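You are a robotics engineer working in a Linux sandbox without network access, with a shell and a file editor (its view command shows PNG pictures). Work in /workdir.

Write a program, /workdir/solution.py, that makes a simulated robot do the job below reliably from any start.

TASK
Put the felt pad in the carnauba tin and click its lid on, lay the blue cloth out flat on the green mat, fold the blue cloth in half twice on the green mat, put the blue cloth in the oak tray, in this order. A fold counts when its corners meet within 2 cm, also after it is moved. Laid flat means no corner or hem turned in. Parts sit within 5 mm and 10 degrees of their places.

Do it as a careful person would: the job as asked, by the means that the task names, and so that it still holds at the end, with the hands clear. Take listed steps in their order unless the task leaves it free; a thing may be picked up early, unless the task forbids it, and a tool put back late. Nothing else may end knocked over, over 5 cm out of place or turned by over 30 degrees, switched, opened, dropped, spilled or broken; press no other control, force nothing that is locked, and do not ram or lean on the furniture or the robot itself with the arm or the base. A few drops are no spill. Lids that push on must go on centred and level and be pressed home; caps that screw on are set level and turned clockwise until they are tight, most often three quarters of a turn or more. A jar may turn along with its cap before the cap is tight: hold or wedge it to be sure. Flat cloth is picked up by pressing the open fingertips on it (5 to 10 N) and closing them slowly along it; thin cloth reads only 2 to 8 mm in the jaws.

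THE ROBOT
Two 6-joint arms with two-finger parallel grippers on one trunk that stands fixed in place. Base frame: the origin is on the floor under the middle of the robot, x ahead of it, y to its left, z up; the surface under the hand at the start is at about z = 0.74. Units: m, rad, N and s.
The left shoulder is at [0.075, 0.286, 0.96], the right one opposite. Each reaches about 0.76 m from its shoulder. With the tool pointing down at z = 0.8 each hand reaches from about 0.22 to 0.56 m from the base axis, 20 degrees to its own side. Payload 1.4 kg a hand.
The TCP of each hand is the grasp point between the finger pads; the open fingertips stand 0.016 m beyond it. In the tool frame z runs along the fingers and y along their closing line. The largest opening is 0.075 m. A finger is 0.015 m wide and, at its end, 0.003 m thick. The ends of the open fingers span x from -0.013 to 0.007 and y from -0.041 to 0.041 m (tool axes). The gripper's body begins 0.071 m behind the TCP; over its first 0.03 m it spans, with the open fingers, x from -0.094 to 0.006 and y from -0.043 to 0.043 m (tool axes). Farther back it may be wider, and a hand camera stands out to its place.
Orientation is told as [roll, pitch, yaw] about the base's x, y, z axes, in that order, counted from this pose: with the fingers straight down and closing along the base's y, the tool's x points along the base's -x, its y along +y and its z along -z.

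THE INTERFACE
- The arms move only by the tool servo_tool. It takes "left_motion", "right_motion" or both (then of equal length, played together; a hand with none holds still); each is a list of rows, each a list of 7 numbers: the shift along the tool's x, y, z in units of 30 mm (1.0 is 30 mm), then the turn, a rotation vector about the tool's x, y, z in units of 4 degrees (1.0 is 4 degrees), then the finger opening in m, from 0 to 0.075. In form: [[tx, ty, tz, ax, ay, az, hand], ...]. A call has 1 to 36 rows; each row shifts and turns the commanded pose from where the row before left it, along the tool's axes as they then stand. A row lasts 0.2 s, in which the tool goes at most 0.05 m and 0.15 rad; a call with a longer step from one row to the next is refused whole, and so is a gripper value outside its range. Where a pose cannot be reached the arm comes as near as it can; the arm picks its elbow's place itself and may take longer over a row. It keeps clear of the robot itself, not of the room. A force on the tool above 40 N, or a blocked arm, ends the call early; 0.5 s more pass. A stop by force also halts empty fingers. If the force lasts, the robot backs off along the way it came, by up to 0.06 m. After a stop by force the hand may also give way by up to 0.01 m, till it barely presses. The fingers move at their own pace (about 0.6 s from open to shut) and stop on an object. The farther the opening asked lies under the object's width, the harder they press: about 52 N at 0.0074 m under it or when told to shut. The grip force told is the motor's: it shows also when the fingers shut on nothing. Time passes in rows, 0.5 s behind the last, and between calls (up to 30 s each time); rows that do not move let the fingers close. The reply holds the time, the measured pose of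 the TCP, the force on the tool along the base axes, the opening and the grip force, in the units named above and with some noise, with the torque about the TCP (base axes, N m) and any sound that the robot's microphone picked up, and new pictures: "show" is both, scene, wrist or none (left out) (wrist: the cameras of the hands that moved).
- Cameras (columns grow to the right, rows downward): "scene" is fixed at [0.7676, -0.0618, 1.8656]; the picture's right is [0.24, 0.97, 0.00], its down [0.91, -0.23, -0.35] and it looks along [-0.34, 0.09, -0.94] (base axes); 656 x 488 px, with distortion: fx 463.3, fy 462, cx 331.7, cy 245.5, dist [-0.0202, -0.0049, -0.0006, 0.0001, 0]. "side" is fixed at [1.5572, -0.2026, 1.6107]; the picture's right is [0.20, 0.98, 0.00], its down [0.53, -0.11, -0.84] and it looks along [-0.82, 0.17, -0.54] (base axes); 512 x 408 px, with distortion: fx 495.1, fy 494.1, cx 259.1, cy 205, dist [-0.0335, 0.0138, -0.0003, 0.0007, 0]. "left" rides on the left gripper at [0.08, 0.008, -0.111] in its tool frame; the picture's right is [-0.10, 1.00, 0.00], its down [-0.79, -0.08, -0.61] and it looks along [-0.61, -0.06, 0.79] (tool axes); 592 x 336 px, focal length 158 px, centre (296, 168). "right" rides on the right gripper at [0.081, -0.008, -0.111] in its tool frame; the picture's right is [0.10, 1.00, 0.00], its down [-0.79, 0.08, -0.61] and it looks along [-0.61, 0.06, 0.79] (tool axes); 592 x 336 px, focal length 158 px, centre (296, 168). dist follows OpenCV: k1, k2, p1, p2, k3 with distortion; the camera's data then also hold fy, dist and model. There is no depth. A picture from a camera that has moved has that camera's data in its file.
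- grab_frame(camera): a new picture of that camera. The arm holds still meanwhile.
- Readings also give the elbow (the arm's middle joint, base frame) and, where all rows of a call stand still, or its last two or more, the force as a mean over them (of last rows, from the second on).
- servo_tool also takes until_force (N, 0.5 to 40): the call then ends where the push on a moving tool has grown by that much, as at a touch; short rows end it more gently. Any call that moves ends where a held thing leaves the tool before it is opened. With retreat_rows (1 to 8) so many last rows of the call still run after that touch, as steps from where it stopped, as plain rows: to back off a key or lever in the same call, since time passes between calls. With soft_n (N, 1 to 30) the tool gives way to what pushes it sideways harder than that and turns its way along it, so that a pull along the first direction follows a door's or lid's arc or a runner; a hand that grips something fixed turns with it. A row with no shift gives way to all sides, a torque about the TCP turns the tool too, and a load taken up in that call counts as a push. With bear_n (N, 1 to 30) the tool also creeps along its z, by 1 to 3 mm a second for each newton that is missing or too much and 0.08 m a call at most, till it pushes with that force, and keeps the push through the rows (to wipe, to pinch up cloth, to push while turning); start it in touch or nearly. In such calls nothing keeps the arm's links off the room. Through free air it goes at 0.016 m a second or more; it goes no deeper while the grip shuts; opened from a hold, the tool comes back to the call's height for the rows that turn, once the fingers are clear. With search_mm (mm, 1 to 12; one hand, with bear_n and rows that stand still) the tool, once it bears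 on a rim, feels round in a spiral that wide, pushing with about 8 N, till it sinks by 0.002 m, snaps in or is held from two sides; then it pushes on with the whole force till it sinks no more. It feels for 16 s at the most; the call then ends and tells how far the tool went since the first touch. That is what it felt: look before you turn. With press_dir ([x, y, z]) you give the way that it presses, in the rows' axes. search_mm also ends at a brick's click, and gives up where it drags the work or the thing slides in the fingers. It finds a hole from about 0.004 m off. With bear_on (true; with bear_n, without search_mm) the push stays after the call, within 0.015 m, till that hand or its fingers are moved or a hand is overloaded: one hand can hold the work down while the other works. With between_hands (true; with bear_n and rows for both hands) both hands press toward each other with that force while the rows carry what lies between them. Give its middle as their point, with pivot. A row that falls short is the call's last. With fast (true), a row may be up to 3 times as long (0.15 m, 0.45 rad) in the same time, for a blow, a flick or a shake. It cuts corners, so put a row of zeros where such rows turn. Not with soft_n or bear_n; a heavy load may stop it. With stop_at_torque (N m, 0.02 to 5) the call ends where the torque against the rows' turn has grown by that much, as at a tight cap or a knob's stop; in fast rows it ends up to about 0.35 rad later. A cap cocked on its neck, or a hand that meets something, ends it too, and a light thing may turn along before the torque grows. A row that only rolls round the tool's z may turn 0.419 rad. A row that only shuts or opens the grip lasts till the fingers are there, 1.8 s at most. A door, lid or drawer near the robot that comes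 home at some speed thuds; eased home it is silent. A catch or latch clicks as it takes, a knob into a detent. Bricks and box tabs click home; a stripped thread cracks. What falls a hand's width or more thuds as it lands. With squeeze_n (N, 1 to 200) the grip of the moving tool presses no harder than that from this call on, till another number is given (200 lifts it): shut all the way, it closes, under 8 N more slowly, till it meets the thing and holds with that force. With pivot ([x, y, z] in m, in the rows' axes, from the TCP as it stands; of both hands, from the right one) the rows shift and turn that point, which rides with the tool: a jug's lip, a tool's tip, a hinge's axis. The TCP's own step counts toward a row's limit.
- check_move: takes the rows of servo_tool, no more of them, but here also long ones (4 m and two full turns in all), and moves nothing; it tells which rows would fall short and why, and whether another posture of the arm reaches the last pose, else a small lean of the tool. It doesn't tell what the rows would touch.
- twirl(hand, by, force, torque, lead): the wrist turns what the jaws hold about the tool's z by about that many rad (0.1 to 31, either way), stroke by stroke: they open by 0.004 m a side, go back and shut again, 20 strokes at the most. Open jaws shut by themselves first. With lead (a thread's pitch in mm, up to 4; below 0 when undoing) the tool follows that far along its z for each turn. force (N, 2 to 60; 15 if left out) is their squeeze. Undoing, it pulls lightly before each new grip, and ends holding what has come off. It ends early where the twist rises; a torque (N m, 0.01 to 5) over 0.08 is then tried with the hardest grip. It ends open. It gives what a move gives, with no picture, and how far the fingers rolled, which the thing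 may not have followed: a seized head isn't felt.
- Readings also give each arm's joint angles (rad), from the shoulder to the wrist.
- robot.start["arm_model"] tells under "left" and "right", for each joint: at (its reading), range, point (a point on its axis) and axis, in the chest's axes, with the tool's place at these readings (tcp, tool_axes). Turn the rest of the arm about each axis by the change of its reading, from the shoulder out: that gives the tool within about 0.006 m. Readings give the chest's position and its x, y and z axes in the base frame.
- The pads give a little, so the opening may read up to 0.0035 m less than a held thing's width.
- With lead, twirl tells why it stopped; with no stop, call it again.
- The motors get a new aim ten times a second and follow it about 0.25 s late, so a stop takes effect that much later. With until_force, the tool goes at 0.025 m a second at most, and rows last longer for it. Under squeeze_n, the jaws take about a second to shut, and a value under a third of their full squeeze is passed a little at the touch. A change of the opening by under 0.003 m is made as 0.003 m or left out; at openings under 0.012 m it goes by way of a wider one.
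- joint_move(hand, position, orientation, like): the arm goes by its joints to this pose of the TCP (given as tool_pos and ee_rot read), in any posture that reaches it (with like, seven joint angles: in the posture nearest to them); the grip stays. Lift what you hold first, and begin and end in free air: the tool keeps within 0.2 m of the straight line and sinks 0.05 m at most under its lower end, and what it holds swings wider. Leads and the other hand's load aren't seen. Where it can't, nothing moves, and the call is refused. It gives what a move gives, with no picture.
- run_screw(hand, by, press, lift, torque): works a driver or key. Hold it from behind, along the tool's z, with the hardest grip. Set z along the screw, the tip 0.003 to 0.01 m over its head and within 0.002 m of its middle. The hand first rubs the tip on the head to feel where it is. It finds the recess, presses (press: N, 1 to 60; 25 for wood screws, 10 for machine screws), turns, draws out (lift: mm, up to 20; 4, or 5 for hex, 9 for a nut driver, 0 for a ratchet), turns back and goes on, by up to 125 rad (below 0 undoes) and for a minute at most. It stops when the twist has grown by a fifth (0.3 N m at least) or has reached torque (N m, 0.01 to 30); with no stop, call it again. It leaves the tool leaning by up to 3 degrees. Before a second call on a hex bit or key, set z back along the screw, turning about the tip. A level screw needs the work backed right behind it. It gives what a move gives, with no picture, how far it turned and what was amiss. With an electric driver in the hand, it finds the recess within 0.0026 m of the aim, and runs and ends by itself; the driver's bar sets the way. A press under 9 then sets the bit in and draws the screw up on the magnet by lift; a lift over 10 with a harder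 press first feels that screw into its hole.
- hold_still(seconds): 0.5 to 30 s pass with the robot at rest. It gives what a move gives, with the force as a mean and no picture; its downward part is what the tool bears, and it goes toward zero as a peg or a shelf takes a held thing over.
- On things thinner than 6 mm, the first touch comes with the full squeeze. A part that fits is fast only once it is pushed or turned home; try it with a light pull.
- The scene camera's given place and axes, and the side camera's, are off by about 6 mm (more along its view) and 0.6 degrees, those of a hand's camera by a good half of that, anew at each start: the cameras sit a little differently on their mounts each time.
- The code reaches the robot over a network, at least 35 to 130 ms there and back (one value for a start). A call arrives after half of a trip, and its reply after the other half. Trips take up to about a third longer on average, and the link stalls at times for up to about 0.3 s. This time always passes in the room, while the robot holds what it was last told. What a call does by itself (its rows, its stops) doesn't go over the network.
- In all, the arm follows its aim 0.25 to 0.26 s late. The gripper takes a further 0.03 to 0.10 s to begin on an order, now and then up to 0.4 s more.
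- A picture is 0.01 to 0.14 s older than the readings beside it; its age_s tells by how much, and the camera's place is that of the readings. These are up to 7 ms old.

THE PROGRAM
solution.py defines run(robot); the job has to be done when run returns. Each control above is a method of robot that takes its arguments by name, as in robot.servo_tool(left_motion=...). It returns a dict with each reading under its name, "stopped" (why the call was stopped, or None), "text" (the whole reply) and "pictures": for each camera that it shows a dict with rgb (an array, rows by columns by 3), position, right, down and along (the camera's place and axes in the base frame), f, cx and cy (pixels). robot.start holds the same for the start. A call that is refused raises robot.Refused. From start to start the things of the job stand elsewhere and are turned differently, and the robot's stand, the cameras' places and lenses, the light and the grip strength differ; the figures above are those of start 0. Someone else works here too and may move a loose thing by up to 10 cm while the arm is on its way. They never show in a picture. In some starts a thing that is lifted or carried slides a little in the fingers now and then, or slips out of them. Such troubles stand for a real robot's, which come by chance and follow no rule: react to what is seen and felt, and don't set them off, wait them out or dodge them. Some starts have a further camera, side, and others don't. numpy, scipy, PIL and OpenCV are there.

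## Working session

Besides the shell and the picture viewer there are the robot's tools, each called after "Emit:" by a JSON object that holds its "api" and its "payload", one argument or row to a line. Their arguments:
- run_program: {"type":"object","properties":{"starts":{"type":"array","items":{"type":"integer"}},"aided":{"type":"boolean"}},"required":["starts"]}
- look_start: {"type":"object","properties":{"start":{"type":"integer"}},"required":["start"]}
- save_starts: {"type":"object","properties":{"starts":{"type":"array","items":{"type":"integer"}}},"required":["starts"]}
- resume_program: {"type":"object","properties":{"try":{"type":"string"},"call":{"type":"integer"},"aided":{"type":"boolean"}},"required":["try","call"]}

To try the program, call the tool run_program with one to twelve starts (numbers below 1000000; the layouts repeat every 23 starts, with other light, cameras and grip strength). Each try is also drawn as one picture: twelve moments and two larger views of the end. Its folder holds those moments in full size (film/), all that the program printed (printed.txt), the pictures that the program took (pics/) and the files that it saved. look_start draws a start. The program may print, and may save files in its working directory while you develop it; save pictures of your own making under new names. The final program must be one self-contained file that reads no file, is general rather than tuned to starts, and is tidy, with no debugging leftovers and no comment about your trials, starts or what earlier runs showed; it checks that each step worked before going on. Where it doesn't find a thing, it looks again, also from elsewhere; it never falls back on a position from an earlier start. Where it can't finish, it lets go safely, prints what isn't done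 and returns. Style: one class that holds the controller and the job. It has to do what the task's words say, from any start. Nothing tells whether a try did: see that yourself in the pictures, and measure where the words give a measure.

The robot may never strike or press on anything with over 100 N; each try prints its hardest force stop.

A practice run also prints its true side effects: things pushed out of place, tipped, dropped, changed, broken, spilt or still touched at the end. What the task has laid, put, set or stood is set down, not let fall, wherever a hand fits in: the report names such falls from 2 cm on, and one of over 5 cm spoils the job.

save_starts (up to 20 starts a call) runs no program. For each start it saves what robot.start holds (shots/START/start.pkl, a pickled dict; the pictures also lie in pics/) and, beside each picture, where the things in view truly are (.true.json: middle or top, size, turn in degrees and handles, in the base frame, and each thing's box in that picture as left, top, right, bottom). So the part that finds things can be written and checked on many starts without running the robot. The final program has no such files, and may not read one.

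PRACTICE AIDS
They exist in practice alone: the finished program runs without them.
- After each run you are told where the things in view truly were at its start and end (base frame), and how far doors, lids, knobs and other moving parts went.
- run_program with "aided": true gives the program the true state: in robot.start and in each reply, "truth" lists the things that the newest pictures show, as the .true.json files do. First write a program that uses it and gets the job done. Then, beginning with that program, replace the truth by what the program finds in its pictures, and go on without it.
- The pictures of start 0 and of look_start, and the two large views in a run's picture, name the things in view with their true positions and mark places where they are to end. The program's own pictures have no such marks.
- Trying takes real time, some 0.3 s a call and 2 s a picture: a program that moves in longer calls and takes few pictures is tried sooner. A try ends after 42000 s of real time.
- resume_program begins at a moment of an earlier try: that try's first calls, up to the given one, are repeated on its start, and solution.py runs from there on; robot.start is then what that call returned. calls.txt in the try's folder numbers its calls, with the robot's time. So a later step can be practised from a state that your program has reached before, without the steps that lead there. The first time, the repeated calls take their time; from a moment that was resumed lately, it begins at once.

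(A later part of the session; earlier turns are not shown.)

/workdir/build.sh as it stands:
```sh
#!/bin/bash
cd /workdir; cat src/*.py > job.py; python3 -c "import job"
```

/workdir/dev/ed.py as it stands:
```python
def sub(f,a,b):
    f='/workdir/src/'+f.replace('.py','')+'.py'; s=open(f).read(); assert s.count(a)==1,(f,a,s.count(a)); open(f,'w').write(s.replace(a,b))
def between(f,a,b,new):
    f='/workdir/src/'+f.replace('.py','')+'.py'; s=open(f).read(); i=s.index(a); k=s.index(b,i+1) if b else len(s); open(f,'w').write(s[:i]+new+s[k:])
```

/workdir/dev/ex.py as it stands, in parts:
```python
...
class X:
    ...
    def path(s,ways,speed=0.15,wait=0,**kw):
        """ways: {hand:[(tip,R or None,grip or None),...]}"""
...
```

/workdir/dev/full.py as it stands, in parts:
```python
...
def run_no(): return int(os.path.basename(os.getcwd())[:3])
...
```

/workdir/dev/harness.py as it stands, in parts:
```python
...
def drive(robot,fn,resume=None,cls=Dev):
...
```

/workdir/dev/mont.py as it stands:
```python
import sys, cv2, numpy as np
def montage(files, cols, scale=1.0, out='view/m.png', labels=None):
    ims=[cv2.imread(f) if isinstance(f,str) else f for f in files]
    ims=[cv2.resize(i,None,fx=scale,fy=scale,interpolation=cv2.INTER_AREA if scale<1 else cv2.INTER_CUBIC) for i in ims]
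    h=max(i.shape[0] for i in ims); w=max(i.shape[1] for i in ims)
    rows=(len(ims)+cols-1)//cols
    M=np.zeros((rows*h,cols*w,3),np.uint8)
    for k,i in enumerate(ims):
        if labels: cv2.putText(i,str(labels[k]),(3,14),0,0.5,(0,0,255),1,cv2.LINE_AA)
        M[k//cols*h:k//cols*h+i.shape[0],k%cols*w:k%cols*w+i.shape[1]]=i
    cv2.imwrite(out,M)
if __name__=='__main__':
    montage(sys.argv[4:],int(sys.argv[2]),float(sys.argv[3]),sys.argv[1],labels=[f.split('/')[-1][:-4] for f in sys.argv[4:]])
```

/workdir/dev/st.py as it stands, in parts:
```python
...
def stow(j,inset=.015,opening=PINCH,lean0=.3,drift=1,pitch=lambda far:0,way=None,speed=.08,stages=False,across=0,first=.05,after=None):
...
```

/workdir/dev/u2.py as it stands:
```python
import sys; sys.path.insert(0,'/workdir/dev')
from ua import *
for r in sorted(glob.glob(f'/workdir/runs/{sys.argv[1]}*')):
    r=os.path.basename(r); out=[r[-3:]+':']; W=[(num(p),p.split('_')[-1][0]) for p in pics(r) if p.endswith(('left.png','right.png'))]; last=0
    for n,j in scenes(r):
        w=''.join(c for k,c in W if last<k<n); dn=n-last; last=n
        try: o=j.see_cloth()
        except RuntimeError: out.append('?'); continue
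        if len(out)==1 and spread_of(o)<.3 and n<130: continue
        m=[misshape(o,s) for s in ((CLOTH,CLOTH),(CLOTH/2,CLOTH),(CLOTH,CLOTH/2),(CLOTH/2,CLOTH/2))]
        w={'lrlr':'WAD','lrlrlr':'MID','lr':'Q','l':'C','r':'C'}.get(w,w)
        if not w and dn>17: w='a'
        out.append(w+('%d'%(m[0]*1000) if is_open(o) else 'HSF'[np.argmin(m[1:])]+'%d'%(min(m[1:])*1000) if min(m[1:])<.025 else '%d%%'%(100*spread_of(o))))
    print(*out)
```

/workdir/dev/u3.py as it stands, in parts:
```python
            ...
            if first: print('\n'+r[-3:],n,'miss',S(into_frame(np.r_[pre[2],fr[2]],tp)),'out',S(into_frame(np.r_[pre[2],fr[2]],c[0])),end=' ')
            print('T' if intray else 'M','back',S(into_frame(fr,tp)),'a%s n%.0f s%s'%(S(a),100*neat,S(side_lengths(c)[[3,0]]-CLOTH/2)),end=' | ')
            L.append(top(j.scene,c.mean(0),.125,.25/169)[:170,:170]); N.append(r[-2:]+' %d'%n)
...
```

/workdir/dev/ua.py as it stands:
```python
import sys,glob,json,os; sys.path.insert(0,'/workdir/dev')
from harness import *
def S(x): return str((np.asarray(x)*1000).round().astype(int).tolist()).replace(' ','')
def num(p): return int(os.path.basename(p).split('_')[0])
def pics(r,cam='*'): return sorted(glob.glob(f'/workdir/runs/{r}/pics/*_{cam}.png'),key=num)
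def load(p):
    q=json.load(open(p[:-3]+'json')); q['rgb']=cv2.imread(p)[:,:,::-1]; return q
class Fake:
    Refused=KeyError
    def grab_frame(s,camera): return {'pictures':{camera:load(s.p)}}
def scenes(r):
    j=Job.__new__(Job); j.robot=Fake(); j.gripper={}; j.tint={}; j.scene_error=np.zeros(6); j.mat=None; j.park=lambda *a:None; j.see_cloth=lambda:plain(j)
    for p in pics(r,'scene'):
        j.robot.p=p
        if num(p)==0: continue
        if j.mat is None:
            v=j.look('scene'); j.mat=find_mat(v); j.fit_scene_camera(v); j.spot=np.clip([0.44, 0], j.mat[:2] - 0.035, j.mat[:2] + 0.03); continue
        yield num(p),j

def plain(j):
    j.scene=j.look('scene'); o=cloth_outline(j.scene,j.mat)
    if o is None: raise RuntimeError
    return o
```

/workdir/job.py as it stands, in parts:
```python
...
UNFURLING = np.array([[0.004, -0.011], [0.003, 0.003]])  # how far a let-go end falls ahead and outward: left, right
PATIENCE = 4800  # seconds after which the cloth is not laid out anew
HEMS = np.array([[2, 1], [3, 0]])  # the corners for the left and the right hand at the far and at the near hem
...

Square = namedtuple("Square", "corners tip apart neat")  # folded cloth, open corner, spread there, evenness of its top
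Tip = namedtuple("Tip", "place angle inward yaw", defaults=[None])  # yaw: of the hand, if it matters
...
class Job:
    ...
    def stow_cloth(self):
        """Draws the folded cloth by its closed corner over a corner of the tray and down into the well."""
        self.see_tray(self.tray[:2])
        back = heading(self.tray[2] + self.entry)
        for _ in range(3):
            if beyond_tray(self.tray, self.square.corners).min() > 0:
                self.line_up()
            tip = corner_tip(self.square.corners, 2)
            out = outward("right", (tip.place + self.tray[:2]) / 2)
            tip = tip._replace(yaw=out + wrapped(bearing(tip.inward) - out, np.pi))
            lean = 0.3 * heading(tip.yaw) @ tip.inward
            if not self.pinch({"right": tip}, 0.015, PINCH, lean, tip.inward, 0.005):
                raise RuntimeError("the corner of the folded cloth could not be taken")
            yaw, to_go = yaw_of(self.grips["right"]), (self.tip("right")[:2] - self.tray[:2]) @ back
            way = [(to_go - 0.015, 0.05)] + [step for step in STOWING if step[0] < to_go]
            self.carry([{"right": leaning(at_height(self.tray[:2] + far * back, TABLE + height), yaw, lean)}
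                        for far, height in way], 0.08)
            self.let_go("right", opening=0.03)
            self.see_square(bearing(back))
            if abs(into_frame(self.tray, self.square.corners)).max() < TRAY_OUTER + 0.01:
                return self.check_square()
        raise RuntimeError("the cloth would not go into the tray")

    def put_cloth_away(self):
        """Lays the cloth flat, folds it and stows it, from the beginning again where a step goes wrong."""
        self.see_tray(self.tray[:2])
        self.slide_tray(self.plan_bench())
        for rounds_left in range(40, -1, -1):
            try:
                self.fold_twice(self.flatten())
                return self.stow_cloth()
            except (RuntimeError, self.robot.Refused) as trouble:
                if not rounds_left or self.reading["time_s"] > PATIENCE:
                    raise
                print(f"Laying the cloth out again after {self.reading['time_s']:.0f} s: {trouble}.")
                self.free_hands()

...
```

Emit:
{"api": "resume_program", "payload": {
  "try": "201_start7",
  "call": 283,
  "aided": true
}}

```text
start 7: the program ran to its end; ended at 527 s after 19 calls; force stops 0; side effects: none; picture: runs/223_start7/film.png
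truly, at the start (base frame, m): felt pad middle [0.443, -0.473, 0.757], turned 91.0 degrees; carnauba tin lid middle [0.576, -0.406, 0.765], turned 1.0 degrees; blue cloth middle [0.496, 0.241, 0.758], its own corners [[0.444, 0.27, 0.741], [0.416, 0.173, 0.75], [0.589, 0.243, 0.743], [0.544, 0.37, 0.741]], 26% lying open; green mat top [0.47, -0.08, 0.74], turned -90.0 degrees; oak tray top [0.421, -0.454, 0.748], turned 91.0 degrees; oak tray middle [0.463, -0.453, 0.756], turned 91.0 degrees; carnauba wax tin middle [0.578, -0.501, 0.769], turned 91.0 degrees
truly, at the end (base frame, m): carnauba tin lid middle [0.551, -0.505, 0.787], turned -9.0 degrees; blue cloth middle [0.388, -0.465, 0.753], its own corners [[0.465, -0.389, 0.75], [0.462, -0.39, 0.749], [0.463, -0.383, 0.76], [0.468, -0.387, 0.76]], 25% lying open; green mat top [0.47, -0.08, 0.74], turned -90.0 degrees; oak tray top [0.392, -0.457, 0.748], turned 91.0 degrees; oak tray middle [0.434, -0.456, 0.756], turned 91.0 degrees; carnauba wax tin middle [0.551, -0.505, 0.769], turned 88.0 degrees
True w2.7 end [[3,1],[6,3],[1,7]] z11; apart 10 True real 62 cpu 1
```

Emit:
{"api": "resume_program", "payload": {
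  "try": "201_start7",
  "call": 283,
  "aided": true
}}

```text
start 7: the program ran to its end; ended at 527 s after 16 calls; force stops 0; side effects: none; picture: runs/224_start7/film.png
truly, at the start (base frame, m): felt pad middle [0.443, -0.473, 0.757], turned 91.0 degrees; carnauba tin lid middle [0.576, -0.406, 0.765], turned 1.0 degrees; blue cloth middle [0.496, 0.241, 0.758], its own corners [[0.444, 0.27, 0.741], [0.416, 0.173, 0.75], [0.589, 0.243, 0.743], [0.544, 0.37, 0.741]], 26% lying open; green mat top [0.47, -0.08, 0.74], turned -90.0 degrees; oak tray top [0.421, -0.454, 0.748], turned 91.0 degrees; oak tray middle [0.463, -0.453, 0.756], turned 91.0 degrees; carnauba wax tin middle [0.578, -0.501, 0.769], turned 91.0 degrees
truly, at the end (base frame, m): carnauba tin lid middle [0.551, -0.505, 0.787], turned -9.0 degrees; blue cloth middle [0.382, -0.461, 0.753], its own corners [[0.454, -0.381, 0.75], [0.451, -0.381, 0.749], [0.455, -0.377, 0.761], [0.46, -0.38, 0.76]], 25% lying open; green mat top [0.47, -0.08, 0.74], turned -90.0 degrees; oak tray top [0.392, -0.457, 0.748], turned 91.0 degrees; oak tray middle [0.434, -0.456, 0.756], turned 91.0 degrees; carnauba wax tin middle [0.551, -0.505, 0.769], turned 88.0 degrees
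True w3.1 end [[3,0],[9,1],[4,4]] z12; apart 9 True real 69 cpu 1
```

Emit:
{"api": "resume_program", "payload": {
  "try": "201_start7",
  "call": 283,
  "aided": true
}}

```text
start 7: the program ran to its end; ended at 526 s after 16 calls; force stops 0; side effects: none; picture: runs/225_start7/film.png
truly, at the start (base frame, m): felt pad middle [0.443, -0.473, 0.757], turned 91.0 degrees; carnauba tin lid middle [0.576, -0.406, 0.765], turned 1.0 degrees; blue cloth middle [0.496, 0.241, 0.758], its own corners [[0.444, 0.27, 0.741], [0.416, 0.173, 0.75], [0.589, 0.243, 0.743], [0.544, 0.37, 0.741]], 26% lying open; green mat top [0.47, -0.08, 0.74], turned -90.0 degrees; oak tray top [0.421, -0.454, 0.748], turned 91.0 degrees; oak tray middle [0.463, -0.453, 0.756], turned 91.0 degrees; carnauba wax tin middle [0.578, -0.501, 0.769], turned 91.0 degrees
truly, at the end (base frame, m): carnauba tin lid middle [0.551, -0.505, 0.787], turned -9.0 degrees; blue cloth middle [0.384, -0.467, 0.752], its own corners [[0.457, -0.372, 0.754], [0.453, -0.373, 0.752], [0.452, -0.396, 0.761], [0.459, -0.401, 0.762]], 27% lying open; green mat top [0.47, -0.08, 0.74], turned -90.0 degrees; oak tray top [0.392, -0.457, 0.748], turned 91.0 degrees; oak tray middle [0.434, -0.456, 0.756], turned 91.0 degrees; carnauba wax tin middle [0.551, -0.505, 0.769], turned 88.0 degrees
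True w2.0 end [[4,1],[6,-28],[-1,-23]] z9; apart 28 False real 79 cpu 1
```

```bash
cd /workdir; cat > solution.py <<'EOF'
import sys; sys.path.insert(0,'/workdir/dev')
from st import *
H=dict(first=.06,way=((.13,.062),(.04,.06),(-.04,.048),(-.099,.021)))
V={226:dict(pitch=lambda far:-.7,speed=.16,**H),227:dict(pitch=lambda far:-.7,speed=.16,inset=.009,**H)}
def run(robot): drive(robot,lambda j:stow(j,**V[run_no()]),resume=('201_start7',283),cls=Lab)
EOF
for r in 198_start6 204_start236 201_start7 190_start7 201_start18 204_start246 201_start22 204_start240 196_start9 201_start9 216_start231 198_start1 201_start5 201_start21 204_start241 204_start235 198_start11 196_start17 201_start17 198_start13 204_start244 198_start8 201_start20; do echo -n "$r $(grep '^OFF w' runs/$r/log.txt | cut -c5- | tr '\n' ' ')| "; done
```

```text
198_start6 | 204_start236 w3.1/12 | 201_start7 w3.1/14 | 190_start7 | 201_start18 w3.7/15 | 204_start246 w2.2/0 w2.2/0 w2.6/7 | 201_start22 w4.0/19 | 204_start240 w3.6/15 | 196_start9 | 201_start9 w3.4/15 | 216_start231 w3.4/16 | 198_start1 | 201_start5 w3.1/11 | 201_start21 w1.8/52 | 204_start241 w1.9/43 | 204_start235 w1.8/50 | 198_start11 | 196_start17 | 201_start17 w1.8/3 | 198_start13 | 204_start244 w4.6/20 | 198_start8 | 201_start20 w3.1/8 | 
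```

Emit:
{"api": "resume_program", "payload": {
  "try": "201_start7",
  "call": 283,
  "aided": true
}}

```text
start 7: the program ran to its end; ended at 528 s after 19 calls; force stops 0; side effects: none; picture: runs/226_start7/film.png
truly, at the start (base frame, m): felt pad middle [0.443, -0.473, 0.757], turned 91.0 degrees; carnauba tin lid middle [0.576, -0.406, 0.765], turned 1.0 degrees; blue cloth middle [0.496, 0.241, 0.758], its own corners [[0.444, 0.27, 0.741], [0.416, 0.173, 0.75], [0.589, 0.243, 0.743], [0.544, 0.37, 0.741]], 26% lying open; green mat top [0.47, -0.08, 0.74], turned -90.0 degrees; oak tray top [0.421, -0.454, 0.748], turned 91.0 degrees; oak tray middle [0.463, -0.453, 0.756], turned 91.0 degrees; carnauba wax tin middle [0.578, -0.501, 0.769], turned 91.0 degrees
truly, at the end (base frame, m): carnauba tin lid middle [0.551, -0.505, 0.787], turned -9.0 degrees; blue cloth middle [0.39, -0.467, 0.753], its own corners [[0.465, -0.391, 0.75], [0.463, -0.392, 0.749], [0.466, -0.386, 0.761], [0.471, -0.39, 0.761]], 26% lying open; green mat top [0.47, -0.08, 0.74], turned -90.0 degrees; oak tray top [0.392, -0.457, 0.748], turned 91.0 degrees; oak tray middle [0.434, -0.456, 0.756], turned 91.0 degrees; carnauba wax tin middle [0.551, -0.505, 0.769], turned 88.0 degrees
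True w2.7 end [[2,1],[8,2],[3,6]] z12; apart 10 True real 72 cpu 1
```

Emit:
{"api": "resume_program", "payload": {
  "try": "201_start7",
  "call": 283,
  "aided": true
}}

```text
start 7: the program ran to its end; ended at 528 s after 19 calls; force stops 0; side effects: none; picture: runs/227_start7/film.png
truly, at the start (base frame, m): felt pad middle [0.443, -0.473, 0.757], turned 91.0 degrees; carnauba tin lid middle [0.576, -0.406, 0.765], turned 1.0 degrees; blue cloth middle [0.496, 0.241, 0.758], its own corners [[0.444, 0.27, 0.741], [0.416, 0.173, 0.75], [0.589, 0.243, 0.743], [0.544, 0.37, 0.741]], 26% lying open; green mat top [0.47, -0.08, 0.74], turned -90.0 degrees; oak tray top [0.421, -0.454, 0.748], turned 91.0 degrees; oak tray middle [0.463, -0.453, 0.756], turned 91.0 degrees; carnauba wax tin middle [0.578, -0.501, 0.769], turned 91.0 degrees
truly, at the end (base frame, m): carnauba tin lid middle [0.551, -0.505, 0.787], turned -9.0 degrees; blue cloth middle [0.389, -0.454, 0.753], its own corners [[0.46, -0.372, 0.75], [0.457, -0.373, 0.749], [0.46, -0.368, 0.76], [0.465, -0.37, 0.76]], 26% lying open; green mat top [0.47, -0.08, 0.74], turned -90.0 degrees; oak tray top [0.392, -0.457, 0.748], turned 91.0 degrees; oak tray middle [0.434, -0.456, 0.756], turned 91.0 degrees; carnauba wax tin middle [0.551, -0.505, 0.769], turned 88.0 degrees
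True w3.1 end [[3,1],[8,3],[3,5]] z11; apart 8 True real 77 cpu 1
```

```bash
cd /workdir/dev; cat > e.py <<'EOF'
from ed import *
sub('70_cloth',"TABLE + height), yaw, lean)}\n                        for far","TABLE + height), yaw, -lean)}\n                        for far")
sub('70_cloth','''"""Draws the folded cloth by its closed corner over a corner of the tray and down into the well."""''','''"""Draws the folded cloth by its closed corner over a corner of the tray and down into the well.

        The corner is tipped nose up, so that the upper layers slip less over the lower ones.
        """''')
sub('10_head',"folded cloth, open corner, spread there, evenness of its top","folded cloth, open corner, spread there, whether smooth")
sub('10_head','PATIENCE = 4800 ','PATIENCE = 12000 ')
sub('70_cloth','range(40, -1, -1)','range(60, -1, -1)')
EOF
python3 e.py; cd ..; ./build.sh; awk 'length>120' job.py; sed 's/^PATIENCE = 12000 /PATIENCE = 1900 /' job.py > solution.py; cp solution.py dev/job_batch4.py; diff dev/job_batch3.py solution.py
```

```text
48,49c48
< SKEW = 0.0022 * np.array([[0, -1], [0, 1], [0, 1], [0, -1]])  # gives the outer layer its longer way round the fold
< PATIENCE = 4800  # seconds after which the cloth is not laid out anew
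---
> PATIENCE = 1900  # seconds after which the cloth is not laid out anew
71c70
< Square = namedtuple("Square", "corners tip apart neat")  # folded cloth, open corner, spread there, evenness of its top
---
> Square = namedtuple("Square", "corners tip apart neat")  # folded cloth, open corner, spread there, whether smooth
689a689,696
> def curl_of(view, corners):
>     """The depth of the darkest shadow line well inside the folded cloth's open corner, as a curled hem casts it."""
>     places = corners[0] + grid([0.0275, 0.0275], 0.0145, 0.001) @ unit(corners[[1, 3]] - corners[0])
>     light = ndimage.gaussian_filter(sample(view["rgb"][..., 2], project(view, at_height(places, TABLE + 0.003))), 1.5)
>     light = light / np.median(light)
>     return (np.minimum(ndimage.grey_closing(light, 15), 1) - light).max()
> 
> 
1472c1479
<         goal, pulled, stuck_at = rectangle(np.r_[self.spot, 0], CLOTH) + SKEW, np.zeros(2), np.full(4, np.inf)
---
>         goal, pulled, stuck_at = rectangle(np.r_[self.spot, 0], CLOTH), np.zeros(2), np.full(4, np.inf)
1480c1487
<             shear = max(abs(shear_of(corners) - shear_of(goal)) - 0.003, 0)
---
>             shear = max(abs(shear_of(corners)) - 0.003, 0)
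1709c1716
<         self.square = Square(corners, tip, apart, neat)
---
>         self.square = Square(corners, tip, apart, neat > 0.62 and curl_of(self.scene, corners) < 0.115)
1713c1720
<         if self.square.apart > 0.02 or self.square.neat < 0.62 or too_wide > 0.0185 or too_long > 0.0105:
---
>         if self.square.apart > 0.02 or not self.square.neat or too_wide > 0.0185 or too_long > 0.0105:
1746c1753,1756
<         """Draws the folded cloth by its closed corner over a corner of the tray and down into the well."""
---
>         """Draws the folded cloth by its closed corner over a corner of the tray and down into the well.
> 
>         The corner is tipped nose up, so that the upper layers slip less over the lower ones.
>         """
1760c1770
<             self.carry([{"right": leaning(at_height(self.tray[:2] + far * back, TABLE + height), yaw, lean)}
---
>             self.carry([{"right": leaning(at_height(self.tray[:2] + far * back, TABLE + height), yaw, -lean)}
1772c1782
<         for rounds_left in range(40, -1, -1):
---
>         for rounds_left in range(60, -1, -1):
```

Emit:
{"api": "run_program", "payload": {
  "starts": [336,337,338,339,340,341,342,343,344,345,346,347]
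}}

```text
start 336: the program ran to its end; ended at 1508 s after 832 calls; force stops 0; side effects: none; picture: runs/228_start336/film.png
truly, at the start (base frame, m): felt pad middle [0.479, -0.42, 0.757], turned 168.0 degrees; carnauba tin lid middle [0.444, -0.275, 0.765], turned 78.0 degrees; blue cloth middle [0.562, 0.357, 0.758], its own corners [[0.541, 0.427, 0.741], [0.474, 0.355, 0.743], [0.642, 0.36, 0.741], [0.65, 0.439, 0.741]], 23% lying open; green mat top [0.52, 0.02, 0.74], turned -90.0 degrees; oak tray top [0.455, -0.437, 0.748], turned 168.0 degrees; oak tray middle [0.464, -0.396, 0.756], turned 168.0 degrees; carnauba wax tin middle [0.537, -0.296, 0.769], turned 168.0 degrees
truly, at the end (base frame, m): felt pad middle [0.539, -0.303, 0.777], turned -171.0 degrees; carnauba tin lid middle [0.542, -0.302, 0.787], turned 30.0 degrees; blue cloth middle [0.473, -0.44, 0.753], its own corners [[0.415, -0.353, 0.751], [0.427, -0.34, 0.758], [0.429, -0.332, 0.752], [0.416, -0.354, 0.753]], 26% lying open; green mat top [0.52, 0.02, 0.74], turned -90.0 degrees; oak tray top [0.457, -0.442, 0.748], turned 166.0 degrees; oak tray middle [0.467, -0.401, 0.756], turned 166.0 degrees
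Laying the cloth out again after 861 s: the first fold is crooked.

start 337: the program ran to its end; ended at 2054 s after 1107 calls; force stops 0; side effects: none; picture: runs/228_start337/film.png
truly, at the start (base frame, m): felt pad middle [0.542, -0.405, 0.757], turned 150.0 degrees; carnauba tin lid middle [0.552, -0.257, 0.765], turned 60.0 degrees; blue cloth middle [0.541, 0.337, 0.76], its own corners [[0.52, 0.39, 0.741], [0.455, 0.349, 0.757], [0.607, 0.346, 0.743], [0.605, 0.453, 0.741]], 22% lying open; green mat top [0.52, -0.03, 0.74], turned -90.0 degrees; oak tray top [0.514, -0.415, 0.748], turned 150.0 degrees; oak tray middle [0.535, -0.378, 0.756], turned 150.0 degrees
truly, at the end (base frame, m): felt pad middle [0.639, -0.313, 0.777], turned 162.0 degrees; carnauba tin lid middle [0.64, -0.311, 0.787], turned 41.0 degrees; blue cloth middle [0.485, 0.007, 0.742], its own corners [[0.323, -0.158, 0.745], [0.334, 0.154, 0.755], [0.642, 0.167, 0.753], [0.628, -0.14, 0.741]], 97% lying open; green mat top [0.52, -0.03, 0.74], turned -90.0 degrees; oak tray top [0.518, -0.421, 0.748], turned 150.0 degrees
Stopped: the cloth would not lie flat. Not done: cloth flat, folded twice and in the tray.

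start 338: the program ran to its end; ended at 683 s after 371 calls; force stops 0; side effects: none; picture: runs/228_start338/film.png
truly, at the start (base frame, m): felt pad middle [0.563, -0.334, 0.757], turned -63.0 degrees; carnauba tin lid middle [0.472, -0.453, 0.765], turned -153.0 degrees; blue cloth middle [0.628, 0.244, 0.757], its own corners [[0.571, 0.268, 0.741], [0.553, 0.182, 0.758], [0.742, 0.267, 0.741], [0.665, 0.367, 0.741]], 27% lying open; green mat top [0.57, -0.13, 0.74], turned -90.0 degrees; oak tray top [0.591, -0.342, 0.748], turned -63.0 degrees; carnauba wax tin middle [0.43, -0.368, 0.769], turned -63.0 degrees; oak tray middle [0.554, -0.361, 0.756], turned -63.0 degrees
truly, at the end (base frame, m): felt pad middle [0.427, -0.377, 0.777], turned -72.0 degrees; carnauba tin lid middle [0.428, -0.377, 0.787], turned -158.0 degrees; blue cloth middle [0.592, -0.348, 0.752], its own corners [[0.628, -0.245, 0.751], [0.629, -0.245, 0.75], [0.613, -0.242, 0.755], [0.622, -0.241, 0.757]], 26% lying open; green mat top [0.57, -0.13, 0.74], turned -90.0 degrees; oak tray top [0.589, -0.351, 0.748], turned -63.0 degrees; carnauba wax tin middle [0.428, -0.377, 0.769], turned -65.0 degrees

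start 339: the program ran to its end; ended at 1701 s after 895 calls; force stops 0; side effects: none; picture: runs/228_start339/film.png
truly, at the start (base frame, m): felt pad middle [0.519, -0.381, 0.757], turned 158.0 degrees; carnauba tin lid middle [0.508, -0.233, 0.765], turned 68.0 degrees; blue cloth middle [0.437, 0.286, 0.759], its own corners [[0.415, 0.345, 0.741], [0.347, 0.279, 0.747], [0.501, 0.28, 0.741], [0.501, 0.408, 0.741]], 22% lying open; green mat top [0.47, -0.08, 0.74], turned -90.0 degrees; oak tray top [0.492, -0.394, 0.748], turned 158.0 degrees; oak tray middle [0.508, -0.355, 0.756], turned 158.0 degrees
truly, at the end (base frame, m): felt pad middle [0.61, -0.282, 0.777], turned 170.0 degrees; carnauba tin lid middle [0.611, -0.28, 0.787], turned 32.0 degrees; blue cloth middle [0.489, -0.393, 0.754], its own corners [[0.453, -0.293, 0.752], [0.447, -0.298, 0.753], [0.446, -0.286, 0.756], [0.435, -0.299, 0.759]], 26% lying open; green mat top [0.47, -0.08, 0.74], turned -90.0 degrees; oak tray top [0.5, -0.401, 0.748], turned 156.0 degrees
Laying the cloth out again after 787 s: the first fold is crooked.
Laying the cloth out again after 1092 s: the corners of the cloth do not meet.

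start 340: the program ran to its end; ended at 1930 s after 1016 calls; force stops 0; side effects: none; picture: runs/228_start340/film.png
truly, at the start (base frame, m): felt pad middle [0.5, -0.459, 0.757], turned -164.0 degrees; carnauba tin lid middle [0.4, -0.348, 0.765], turned 106.0 degrees; blue cloth middle [0.447, 0.22, 0.759], its own corners [[0.404, 0.268, 0.741], [0.353, 0.187, 0.743], [0.542, 0.179, 0.741], [0.535, 0.324, 0.741]], 27% lying open; green mat top [0.47, -0.13, 0.74], turned -90.0 degrees; oak tray top [0.487, -0.486, 0.748], turned -164.0 degrees; oak tray middle [0.475, -0.445, 0.756], turned -164.0 degrees; carnauba wax tin middle [0.491, -0.322, 0.769], turned -164.0 degrees
truly, at the end (base frame, m): felt pad middle [0.485, -0.319, 0.777], turned -146.0 degrees; carnauba tin lid middle [0.483, -0.318, 0.787], turned 143.0 degrees; blue cloth middle [0.402, 0.166, 0.746], its own corners [[0.361, -0.035, 0.741], [0.395, 0.098, 0.759], [0.44, 0.349, 0.767], [0.341, 0.181, 0.742]], 43% lying open; green mat top [0.47, -0.13, 0.74], turned -90.0 degrees; oak tray top [0.485, -0.482, 0.748], turned -161.0 degrees; oak tray middle [0.472, -0.442, 0.756], turned -161.0 degrees
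Laying the cloth out again after 511 s: the corners of the cloth do not meet.
Laying the cloth out again after 1317 s: the first fold is crooked.
Laying the cloth out again after 1840 s: the corners of the cloth do not meet.
Stopped: the cloth would not lie flat. Not done: cloth flat, folded twice and in the tray.

start 341: the program ran to its end; ended at 1939 s after 1007 calls; force stops 0; side effects: none; picture: runs/228_start341/film.png
truly, at the start (base frame, m): felt pad middle [0.569, -0.421, 0.757], turned -125.0 degrees; carnauba tin lid middle [0.422, -0.398, 0.765], turned 145.0 degrees; blue cloth middle [0.524, 0.27, 0.759], its own corners [[0.464, 0.305, 0.741], [0.443, 0.212, 0.759], [0.613, 0.292, 0.741], [0.567, 0.392, 0.741]], 26% lying open; green mat top [0.52, -0.13, 0.74], turned -90.0 degrees; oak tray top [0.575, -0.45, 0.748], turned -125.0 degrees; carnauba wax tin middle [0.476, -0.32, 0.769], turned -125.0 degrees; oak tray middle [0.541, -0.426, 0.756], turned -125.0 degrees
truly, at the end (base frame, m): felt pad middle [0.485, -0.324, 0.777], turned -109.0 degrees; carnauba tin lid middle [0.484, -0.324, 0.787], turned 156.0 degrees; blue cloth middle [0.413, -0.051, 0.746], its own corners [[0.461, 0.013, 0.744], [0.319, -0.245, 0.743], [0.597, -0.109, 0.746], [0.408, 0.124, 0.741]], 62% lying open; green mat top [0.52, -0.13, 0.74], turned -90.0 degrees; oak tray top [0.58, -0.455, 0.748], turned -126.0 degrees
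Laying the cloth out again after 424 s: the first fold is crooked.
Laying the cloth out again after 807 s: the corners of the cloth do not meet.
Laying the cloth out again after 1259 s: the corners of the cloth do not meet.
Laying the cloth out again after 1809 s: the corners of the cloth do not meet.
Stopped: the cloth would not lie flat. Not done: cloth flat, folded twice and in the tray.

start 342: the program ran to its end; ended at 2102 s after 1117 calls; force stops 0; side effects: none; picture: runs/228_start342/film.png
truly, at the start (base frame, m): felt pad middle [0.476, -0.414, 0.757], turned -9.0 degrees; carnauba tin lid middle [0.52, -0.557, 0.765], turned -99.0 degrees; blue cloth middle [0.5, 0.166, 0.758], its own corners [[0.441, 0.196, 0.741], [0.417, 0.103, 0.746], [0.614, 0.184, 0.741], [0.529, 0.293, 0.741]], 28% lying open; green mat top [0.52, -0.18, 0.74], turned -90.0 degrees; oak tray top [0.499, -0.396, 0.748], turned -9.0 degrees; carnauba wax tin middle [0.426, -0.543, 0.769], turned -9.0 degrees; oak tray middle [0.493, -0.437, 0.756], turned -9.0 degrees
truly, at the end (base frame, m): felt pad middle [0.445, -0.549, 0.777], turned -25.0 degrees; carnauba tin lid middle [0.443, -0.549, 0.787], turned -74.0 degrees; blue cloth middle [0.566, -0.102, 0.745], its own corners [[0.637, -0.022, 0.741], [0.631, -0.033, 0.743], [0.666, -0.052, 0.742], [0.651, -0.05, 0.746]], 27% lying open; green mat top [0.52, -0.18, 0.74], turned -90.0 degrees; oak tray top [0.512, -0.4, 0.748], turned -8.0 degrees; carnauba wax tin middle [0.443, -0.549, 0.769], turned -6.0 degrees; oak tray middle [0.506, -0.442, 0.756], turned -8.0 degrees
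Laying the cloth out again after 463 s: the corners of the cloth do not meet.
Laying the cloth out again after 1479 s: the corners of the cloth do not meet.
Stopped: the corners of the cloth do not meet. Not done: cloth flat, folded twice and in the tray.

start 343: the program ran to its end; ended at 571 s after 322 calls; force stops 0; side effects: none; picture: runs/228_start343/film.png
truly, at the start (base frame, m): felt pad middle [0.504, -0.333, 0.757], turned -21.0 degrees; carnauba tin lid middle [0.517, -0.482, 0.765], turned -111.0 degrees; blue cloth middle [0.523, 0.199, 0.757], its own corners [[0.497, 0.255, 0.741], [0.431, 0.195, 0.761], [0.625, 0.15, 0.743], [0.619, 0.284, 0.741]], 26% lying open; green mat top [0.52, -0.08, 0.74], turned -90.0 degrees; oak tray top [0.531, -0.32, 0.748], turned -21.0 degrees; carnauba wax tin middle [0.428, -0.448, 0.769], turned -21.0 degrees; oak tray middle [0.516, -0.359, 0.756], turned -21.0 degrees
truly, at the end (base frame, m): felt pad middle [0.429, -0.448, 0.777], turned -37.0 degrees; carnauba tin lid middle [0.429, -0.45, 0.787], turned -68.0 degrees; blue cloth middle [0.536, -0.323, 0.752], its own corners [[0.495, -0.219, 0.752], [0.5, -0.224, 0.755], [0.49, -0.23, 0.763], [0.494, -0.22, 0.749]], 26% lying open; green mat top [0.52, -0.08, 0.74], turned -90.0 degrees; oak tray top [0.532, -0.323, 0.748], turned -22.0 degrees; carnauba wax tin middle [0.429, -0.45, 0.769], turned -20.0 degrees; oak tray middle [0.516, -0.362, 0.756], turned -22.0 degrees

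start 344: the program ran to its end; ended at 1942 s after 1059 calls; force stops 0; side effects: none; picture: runs/228_start344/film.png
truly, at the start (base frame, m): felt pad middle [0.46, -0.38, 0.757], turned 28.0 degrees; carnauba tin lid middle [0.58, -0.468, 0.765], turned -62.0 degrees; blue cloth middle [0.541, 0.28, 0.759], its own corners [[0.508, 0.339, 0.741], [0.457, 0.274, 0.753], [0.629, 0.248, 0.741], [0.631, 0.371, 0.753]], 22% lying open; green mat top [0.52, -0.08, 0.74], turned -90.0 degrees; oak tray top [0.467, -0.351, 0.748], turned 28.0 degrees; carnauba wax tin middle [0.496, -0.512, 0.769], turned 28.0 degrees; oak tray middle [0.487, -0.388, 0.756], turned 28.0 degrees
truly, at the end (base frame, m): felt pad middle [0.496, -0.519, 0.777], turned 9.0 degrees; carnauba tin lid middle [0.496, -0.519, 0.787], turned -56.0 degrees; blue cloth middle [0.428, 0.189, 0.753], its own corners [[0.443, 0.129, 0.741], [0.482, 0.249, 0.749], [0.493, 0.258, 0.746], [0.437, 0.157, 0.741]], 24% lying open; green mat top [0.52, -0.08, 0.74], turned -90.0 degrees; oak tray top [0.466, -0.357, 0.748], turned 28.0 degrees; carnauba wax tin middle [0.496, -0.519, 0.769], turned 29.0 degrees; oak tray middle [0.486, -0.394, 0.756], turned 28.0 degrees
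Laying the cloth out again after 377 s: the first fold is crooked.
Laying the cloth out again after 728 s: the corners of the cloth do not meet.
Laying the cloth out again after 1218 s: the corners of the cloth do not meet.
Laying the cloth out again after 1885 s: the first fold is crooked.
Stopped: the cloth would not lie flat. Not done: cloth flat, folded twice and in the tray.

start 345: the program ran to its end; ended at 1904 s after 1090 calls; force stops 0; side effects: none; picture: runs/228_start345/film.png
truly, at the start (base frame, m): felt pad middle [0.379, -0.412, 0.757], turned 95.0 degrees; carnauba tin lid middle [0.506, -0.334, 0.765], turned 5.0 degrees; blue cloth middle [0.497, 0.381, 0.759], its own corners [[0.464, 0.439, 0.741], [0.408, 0.352, 0.753], [0.602, 0.358, 0.741], [0.563, 0.501, 0.741]], 25% lying open; green mat top [0.47, 0.02, 0.74], turned -90.0 degrees; oak tray top [0.355, -0.394, 0.748], turned 95.0 degrees; oak tray middle [0.397, -0.39, 0.756], turned 95.0 degrees; carnauba wax tin middle [0.515, -0.429, 0.769], turned 95.0 degrees
truly, at the end (base frame, m): felt pad middle [0.516, -0.43, 0.777], turned 99.0 degrees; carnauba tin lid middle [0.517, -0.429, 0.787], turned -6.0 degrees; blue cloth middle [0.432, -0.005, 0.742], its own corners [[0.589, -0.171, 0.747], [0.59, 0.143, 0.752], [0.272, 0.16, 0.746], [0.292, -0.143, 0.741]], 97% lying open; green mat top [0.47, 0.02, 0.74], turned -90.0 degrees; oak tray top [0.355, -0.394, 0.748], turned 95.0 degrees; oak tray middle [0.397, -0.39, 0.756], turned 95.0 degrees; carnauba wax tin middle [0.517, -0.429, 0.769], turned 96.0 degrees
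Laying the cloth out again after 453 s: the corners of the cloth do not meet.
Laying the cloth out again after 1085 s: the corners of the cloth do not meet.
Stopped: the cloth would not lie flat. Not done: cloth flat, folded twice and in the tray.

start 346: the program ran to its end; ended at 1023 s after 547 calls; force stops 0; side effects: none; picture: runs/228_start346/film.png
truly, at the start (base frame, m): felt pad middle [0.47, -0.484, 0.757], turned -41.0 degrees; carnauba tin lid middle [0.431, -0.628, 0.765], turned -131.0 degrees; blue cloth middle [0.507, 0.168, 0.761], its own corners [[0.46, 0.208, 0.741], [0.419, 0.128, 0.759], [0.609, 0.141, 0.741], [0.541, 0.289, 0.741]], 24% lying open; green mat top [0.52, -0.13, 0.74], turned -90.0 degrees; oak tray top [0.499, -0.48, 0.748], turned -41.0 degrees; carnauba wax tin middle [0.359, -0.566, 0.769], turned -41.0 degrees; oak tray middle [0.472, -0.512, 0.756], turned -41.0 degrees
truly, at the end (base frame, m): felt pad middle [0.362, -0.566, 0.777], turned -58.0 degrees; carnauba tin lid middle [0.36, -0.566, 0.787], turned -73.0 degrees; blue cloth middle [0.505, -0.479, 0.752], its own corners [[0.503, -0.372, 0.763], [0.5, -0.372, 0.758], [0.49, -0.376, 0.766], [0.498, -0.373, 0.768]], 26% lying open; green mat top [0.52, -0.13, 0.74], turned -90.0 degrees; oak tray top [0.499, -0.48, 0.748], turned -41.0 degrees; carnauba wax tin middle [0.36, -0.566, 0.769], turned -42.0 degrees; oak tray middle [0.472, -0.512, 0.756], turned -41.0 degrees

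start 347: the program ran to its end; ended at 2123 s after 1091 calls; force stops 0; side effects: none; picture: runs/228_start347/film.png
truly, at the start (base frame, m): felt pad middle [0.4, -0.487, 0.757], turned -152.0 degrees; carnauba tin lid middle [0.28, -0.398, 0.765], turned 118.0 degrees; blue cloth middle [0.446, 0.201, 0.76], its own corners [[0.408, 0.254, 0.741], [0.347, 0.184, 0.757], [0.532, 0.161, 0.741], [0.526, 0.308, 0.741]], 24% lying open; green mat top [0.42, -0.18, 0.74], turned -90.0 degrees; oak tray top [0.392, -0.515, 0.748], turned -152.0 degrees; carnauba wax tin middle [0.364, -0.354, 0.769], turned -152.0 degrees; oak tray middle [0.373, -0.478, 0.756], turned -152.0 degrees
truly, at the end (base frame, m): felt pad middle [0.362, -0.355, 0.777], turned -131.0 degrees; carnauba tin lid middle [0.362, -0.355, 0.787], turned 147.0 degrees; blue cloth middle [0.448, -0.148, 0.745], its own corners [[0.307, 0.008, 0.745], [0.323, -0.314, 0.742], [0.591, -0.305, 0.745], [0.571, 0.015, 0.75]], 82% lying open; green mat top [0.42, -0.18, 0.74], turned -90.0 degrees; oak tray top [0.393, -0.516, 0.748], turned -151.0 degrees; oak tray middle [0.372, -0.479, 0.756], turned -151.0 degrees; carnauba wax tin middle [0.362, -0.355, 0.769], turned -151.0 degrees
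Laying the cloth out again after 731 s: the corners of the cloth do not meet.
Laying the cloth out again after 1885 s: the first fold is crooked.
Stopped: the first fold is crooked. Not done: cloth flat, folded twice and in the tray.
```

```bash
cd /workdir; cp job.py solution.py; sed -e "s/'a%s n%.0f s%s'%(S(a),100\*neat,/'a%s b%s c%.0f n%.0f s%s'%(S(a),S(length(c[0]-tp)),100*curl_of(j.scene,c),100*neat,/" dev/u3.py > dev/u3b.py; (timeout 100 python3 dev/u2.py 228 > view/u2.txt 2>&1 &); timeout 110 python3 dev/u3b.py 228; echo; cat view/u2.txt
```

```text
336 827 miss [14,-13] out [20,-3] M back [-6,-10] a8 b12 c4 n76 s[-5,10] | T back [2,8] a15 b9 c7 n84 s[-6,-7] | 
338 379 miss [9,10] out [19,13] M back [-9,-3] a14 b10 c4 n88 s[4,1] | T back [-11,0] a19 b11 c3 n85 s[8,-2] | 
339 627 miss [0,-49] out [6,-1] M back [-7,-48] a49 b49 c10 n50 s[10,-2] | 
339 908 miss [-20,11] out [-8,14] M back [-12,-2] a18 b12 c4 n77 s[-2,-7] | T back [-15,5] a23 b16 c3 n88 s[-8,3] | 
340 304 miss [-3,20] out [7,23] M back [-11,-3] a12 b11 c4 n94 s[7,1] | T back [-19,-3] a16 b19 c5 n82 s[24,4] | 
340 1015 miss [-4,-18] out [3,6] M back [-7,-24] a34 b25 c22 n82 s[4,6] | 
341 450 miss [-9,8] out [2,9] M back [-11,-1] a16 b11 c3 n92 s[0,-4] | T back [6,8] a29 b10 c4 n78 s[-2,-12] | 
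341 706 miss [-15,11] out [0,13] M back [-15,-2] a25 b15 c8 n83 s[12,1] | 
341 983 miss [-8,-4] out [2,-1] M back [-10,-2] a12 b10 c14 n88 s[0,1] | 
342 316 miss [-10,3] out [12,7] M back [-21,-3] a38 b22 c28 n84 s[4,18] | 
342 820 miss [-7,0] out [-3,4] M back [-4,-3] a9 b5 c8 n86 s[6,-1] | T back [-8,0] a22 b8 c1 n95 s[2,2] | 
342 1153 miss [7,-23] out [22,2] M back [-15,-25] a44 b29 c38 n69 s[1,14] | 
343 323 miss [-11,6] out [-3,8] M back [-7,-2] a20 b8 c7 n86 s[-8,-2] | T back [-9,-8] a10 b12 c8 n86 s[-9,-4] | 
344 432 miss [-14,9] out [-3,9] M back [-11,0] a11 b11 c9 n95 s[7,1] | T back [-11,2] a16 b11 c16 n86 s[-1,4] | 
344 721 miss [-23,8] out [-11,7] M back [-12,0] a17 b12 c18 n60 s[-2,9] | 
345 314 miss [-2,-25] out [10,1] M back [-12,-26] a31 b28 c35 n89 s[4,5] | 
345 676 miss [-29,8] out [-10,0] M back [-19,8] a23 b20 c9 n68 s[-14,3] | 
346 570 miss [-7,8] out [4,10] M back [-11,-2] a12 b11 c4 n87 s[-9,2] | T back [-9,6] a15 b11 c4 n89 s[-4,-2] | 
347 436 miss [-15,7] out [-14,15] M back [0,-8] a15 b8 c4 n57 s[13,-11] | 
336: a57% a34% a32% a70% a23 23 24 24 8 a19 18 15 C17 17 14 a12 C10 8 8 7 8 a13 8 6 6 5 MID77% 77% a13 9 8 6 8 a88% a21 24 19 20 17 C20 a6 8 6 Q3 5 3 WADH6 S7 rlrlrF7 F7 F10 F10 F6 F6 F8
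337: 19% 19% a47% a34% a45% a31 C15 C10 9 11 C10 9 9 C9 a11 C12 11 10 10 10 C10 a15 C12 C11 11 10 10 a79% a17 C17 16 11 C9 C8 a21 C21 18 C18 18 19 16 a77% a75% a33% 33% a53% a12 C11 C7 7 8 7 C7 7 Q8 8 7 C8 a13 C13 12 9 C9 a40% 33% a43% a13 C11 C11 9 9 8 8 C7 C8 8 8
338: a30% a45% a71% 74% a9 5 4 Q5 4 6 4 4 WADH8 S8 rlrlrF7 F7 F5 F7 F7 F7
339: a34% a65% a70% a86% a83% a73% a31% 40% a37% a36% a60% a18 C9 7 7 C4 MID80% 80% a9 4 Q12 7 5 5 WADH8 S8 rlrlrF11 F12 a12% a38% a49% a50% a67% a17 C18 a15 C9 6 4 MIDH6 S7 rlrlrF5 F5 F7 F8 F8 F8
340: a81% a11 9 9 4 MIDH7 S11 rlrlrF9 F9 F10 F12 F12 30% a31% a29% a28% 31% a32% a58% a85% a40% 28% a38% a81% a12 10 8 9 8 a19 11 7 6 6 6 WAD82% 82% a10 10 10 8 7 a13 11 6 8 7 Q11 5 6 6 7 5 WADH9 S7 rlrlrF17 F17 F22 a40% 40% 40%
341: a32% a60% a58% a8 5 6 4 6 WAD83% 83% a8 3 5 3 Q5 5 2 4 WADH8 S8 rlrlrF5 F5 F5 F7 F7 11% 28% a53% a19 13 6 6 4 Q4 4 4 WADH5 S7 rlrlrF9 F9 18% a37% a26 C28 C28 a26 C26 a22 C85% a14 14 10 4 MIDH7 S8 rlrlrF7 F7 F10 29% a60% 60% 60%
342: a40% a39% a21 C25 8 7 C6 MIDH8 S8 rlrlrF16 F16 19% 29% a61% a61% a86% 89% a12 9 6 7 Q7 7 6 C7 a15 7 8 C9 a23 24 22 24 23 a9 8 9 C3 Q3 3 5 4 5 WADH5 S6 rlrlrF13 F13 F13 F13 F6 F6 17% a16% a16% a26% 38% 59% a21 C12 C14 9 9 a7 5 4 MIDH6 S8 rlrlrF20 F19 F20
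343: a44% a19 C15 C11 15 12 C9 C5 MIDH6 S10 rlrlrF6 F6 F5 F5 F4 F5 F4
344: a47% a70% a14 4 5 Q4 5 4 WAD82% 82% a8 6 6 Q4 5 5 WADH5 S3 rlrlrF8 F8 F7 F7 F7 31% a31% a42% a24 C21 9 6 5 5 Q6 5 7 C4 WADH8 S4 rlrlrF13 F13 40% a75% a81% a11 C8 7 7 7 7 C8 a85% a10 7 7 7 7 C6 Q7 7 7 7 a11 C8 5 5 MIDH21 H22 21% 21% 21%
345: a45% a13 C9 3 Q3 4 3 WADH7 S10 rlrlrF12 F12 F24 27% a34% a56% a53% 36% a45% a42% 28% a30% a69% a12 9 7 MIDH7 S8 rlrlrF7 F7 a17% 30% aH13 a55% a44% a22% a36% a74% a73% a82% 82% a75% a24 C24 13 C9 10 11 C10 a79% a17 15 9 9 C9 10
346: a32% a40% a41% a48% a40% a76% a17 13 12 C13 a16 C13 9 C8 C8 7 a81% a12 7 6 6 6 MIDH7 S9 rlrlrF4 F4 F5 F6 F6
347: a39% a75% 72% a11 8 7 C7 Q14 6 6 7 C7 8 a9 7 7 C7 MIDH4 S4 rlrlrF15 F15 a20% a31% a64% a84% a49% 31% a56% a81% a16 C17 C18 18 19 21 17 C17 15 14 12 18 18 15 18 16 C16 C16 a10 C10 9 9 C8 a21 21 23 C23 a13 7 6 6 Q8 6 5 Q83% 83% a11 C10 5 6 3 Q5 11 3 Q83% 83% 81%
```

```bash
cd /workdir/dev; cat > e.py <<'EOF'
from ed import *
sub('70_cloth',"too_long > 0.0105","too_long > 0.0075")
sub('10_head','PATIENCE = 12000 ','PATIENCE = 15000 ')
EOF
python3 e.py; cd ..; ./build.sh; cp job.py solution.py; diff dev/job_batch4.py solution.py; awk 'length>120' solution.py; echo '--- leftovers:'; grep -nE "truth|open\(|imwrite|imread|pickle|debug|trial|start [0-9]" solution.py | grep -v is_open; grep -n "print(" solution.py; tail -5 solution.py; (cd /tmp && cp /workdir/solution.py s_chk.py && python3 -c "import s_chk; print(s_chk.run)" && rm s_chk.py)
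```

```text
48c48
< PATIENCE = 1900  # seconds after which the cloth is not laid out anew
---
> PATIENCE = 15000  # seconds after which the cloth is not laid out anew
1720c1720
<         if self.square.apart > 0.02 or not self.square.neat or too_wide > 0.0185 or too_long > 0.0105:
---
>         if self.square.apart > 0.02 or not self.square.neat or too_wide > 0.0185 or too_long > 0.0075:
--- leftovers:
1789:                print(f"Laying the cloth out again after {self.reading['time_s']:.0f} s: {trouble}.")
1820:                print(f"Stopped: {trouble}. Not done: {'; '.join(name for _, name in todo)}.")
                print(f"Stopped: {trouble}. Not done: {'; '.join(name for _, name in todo)}.")


def run(robot):
    Job(robot).run()
<function run at 0x7f13b10ed440>
```

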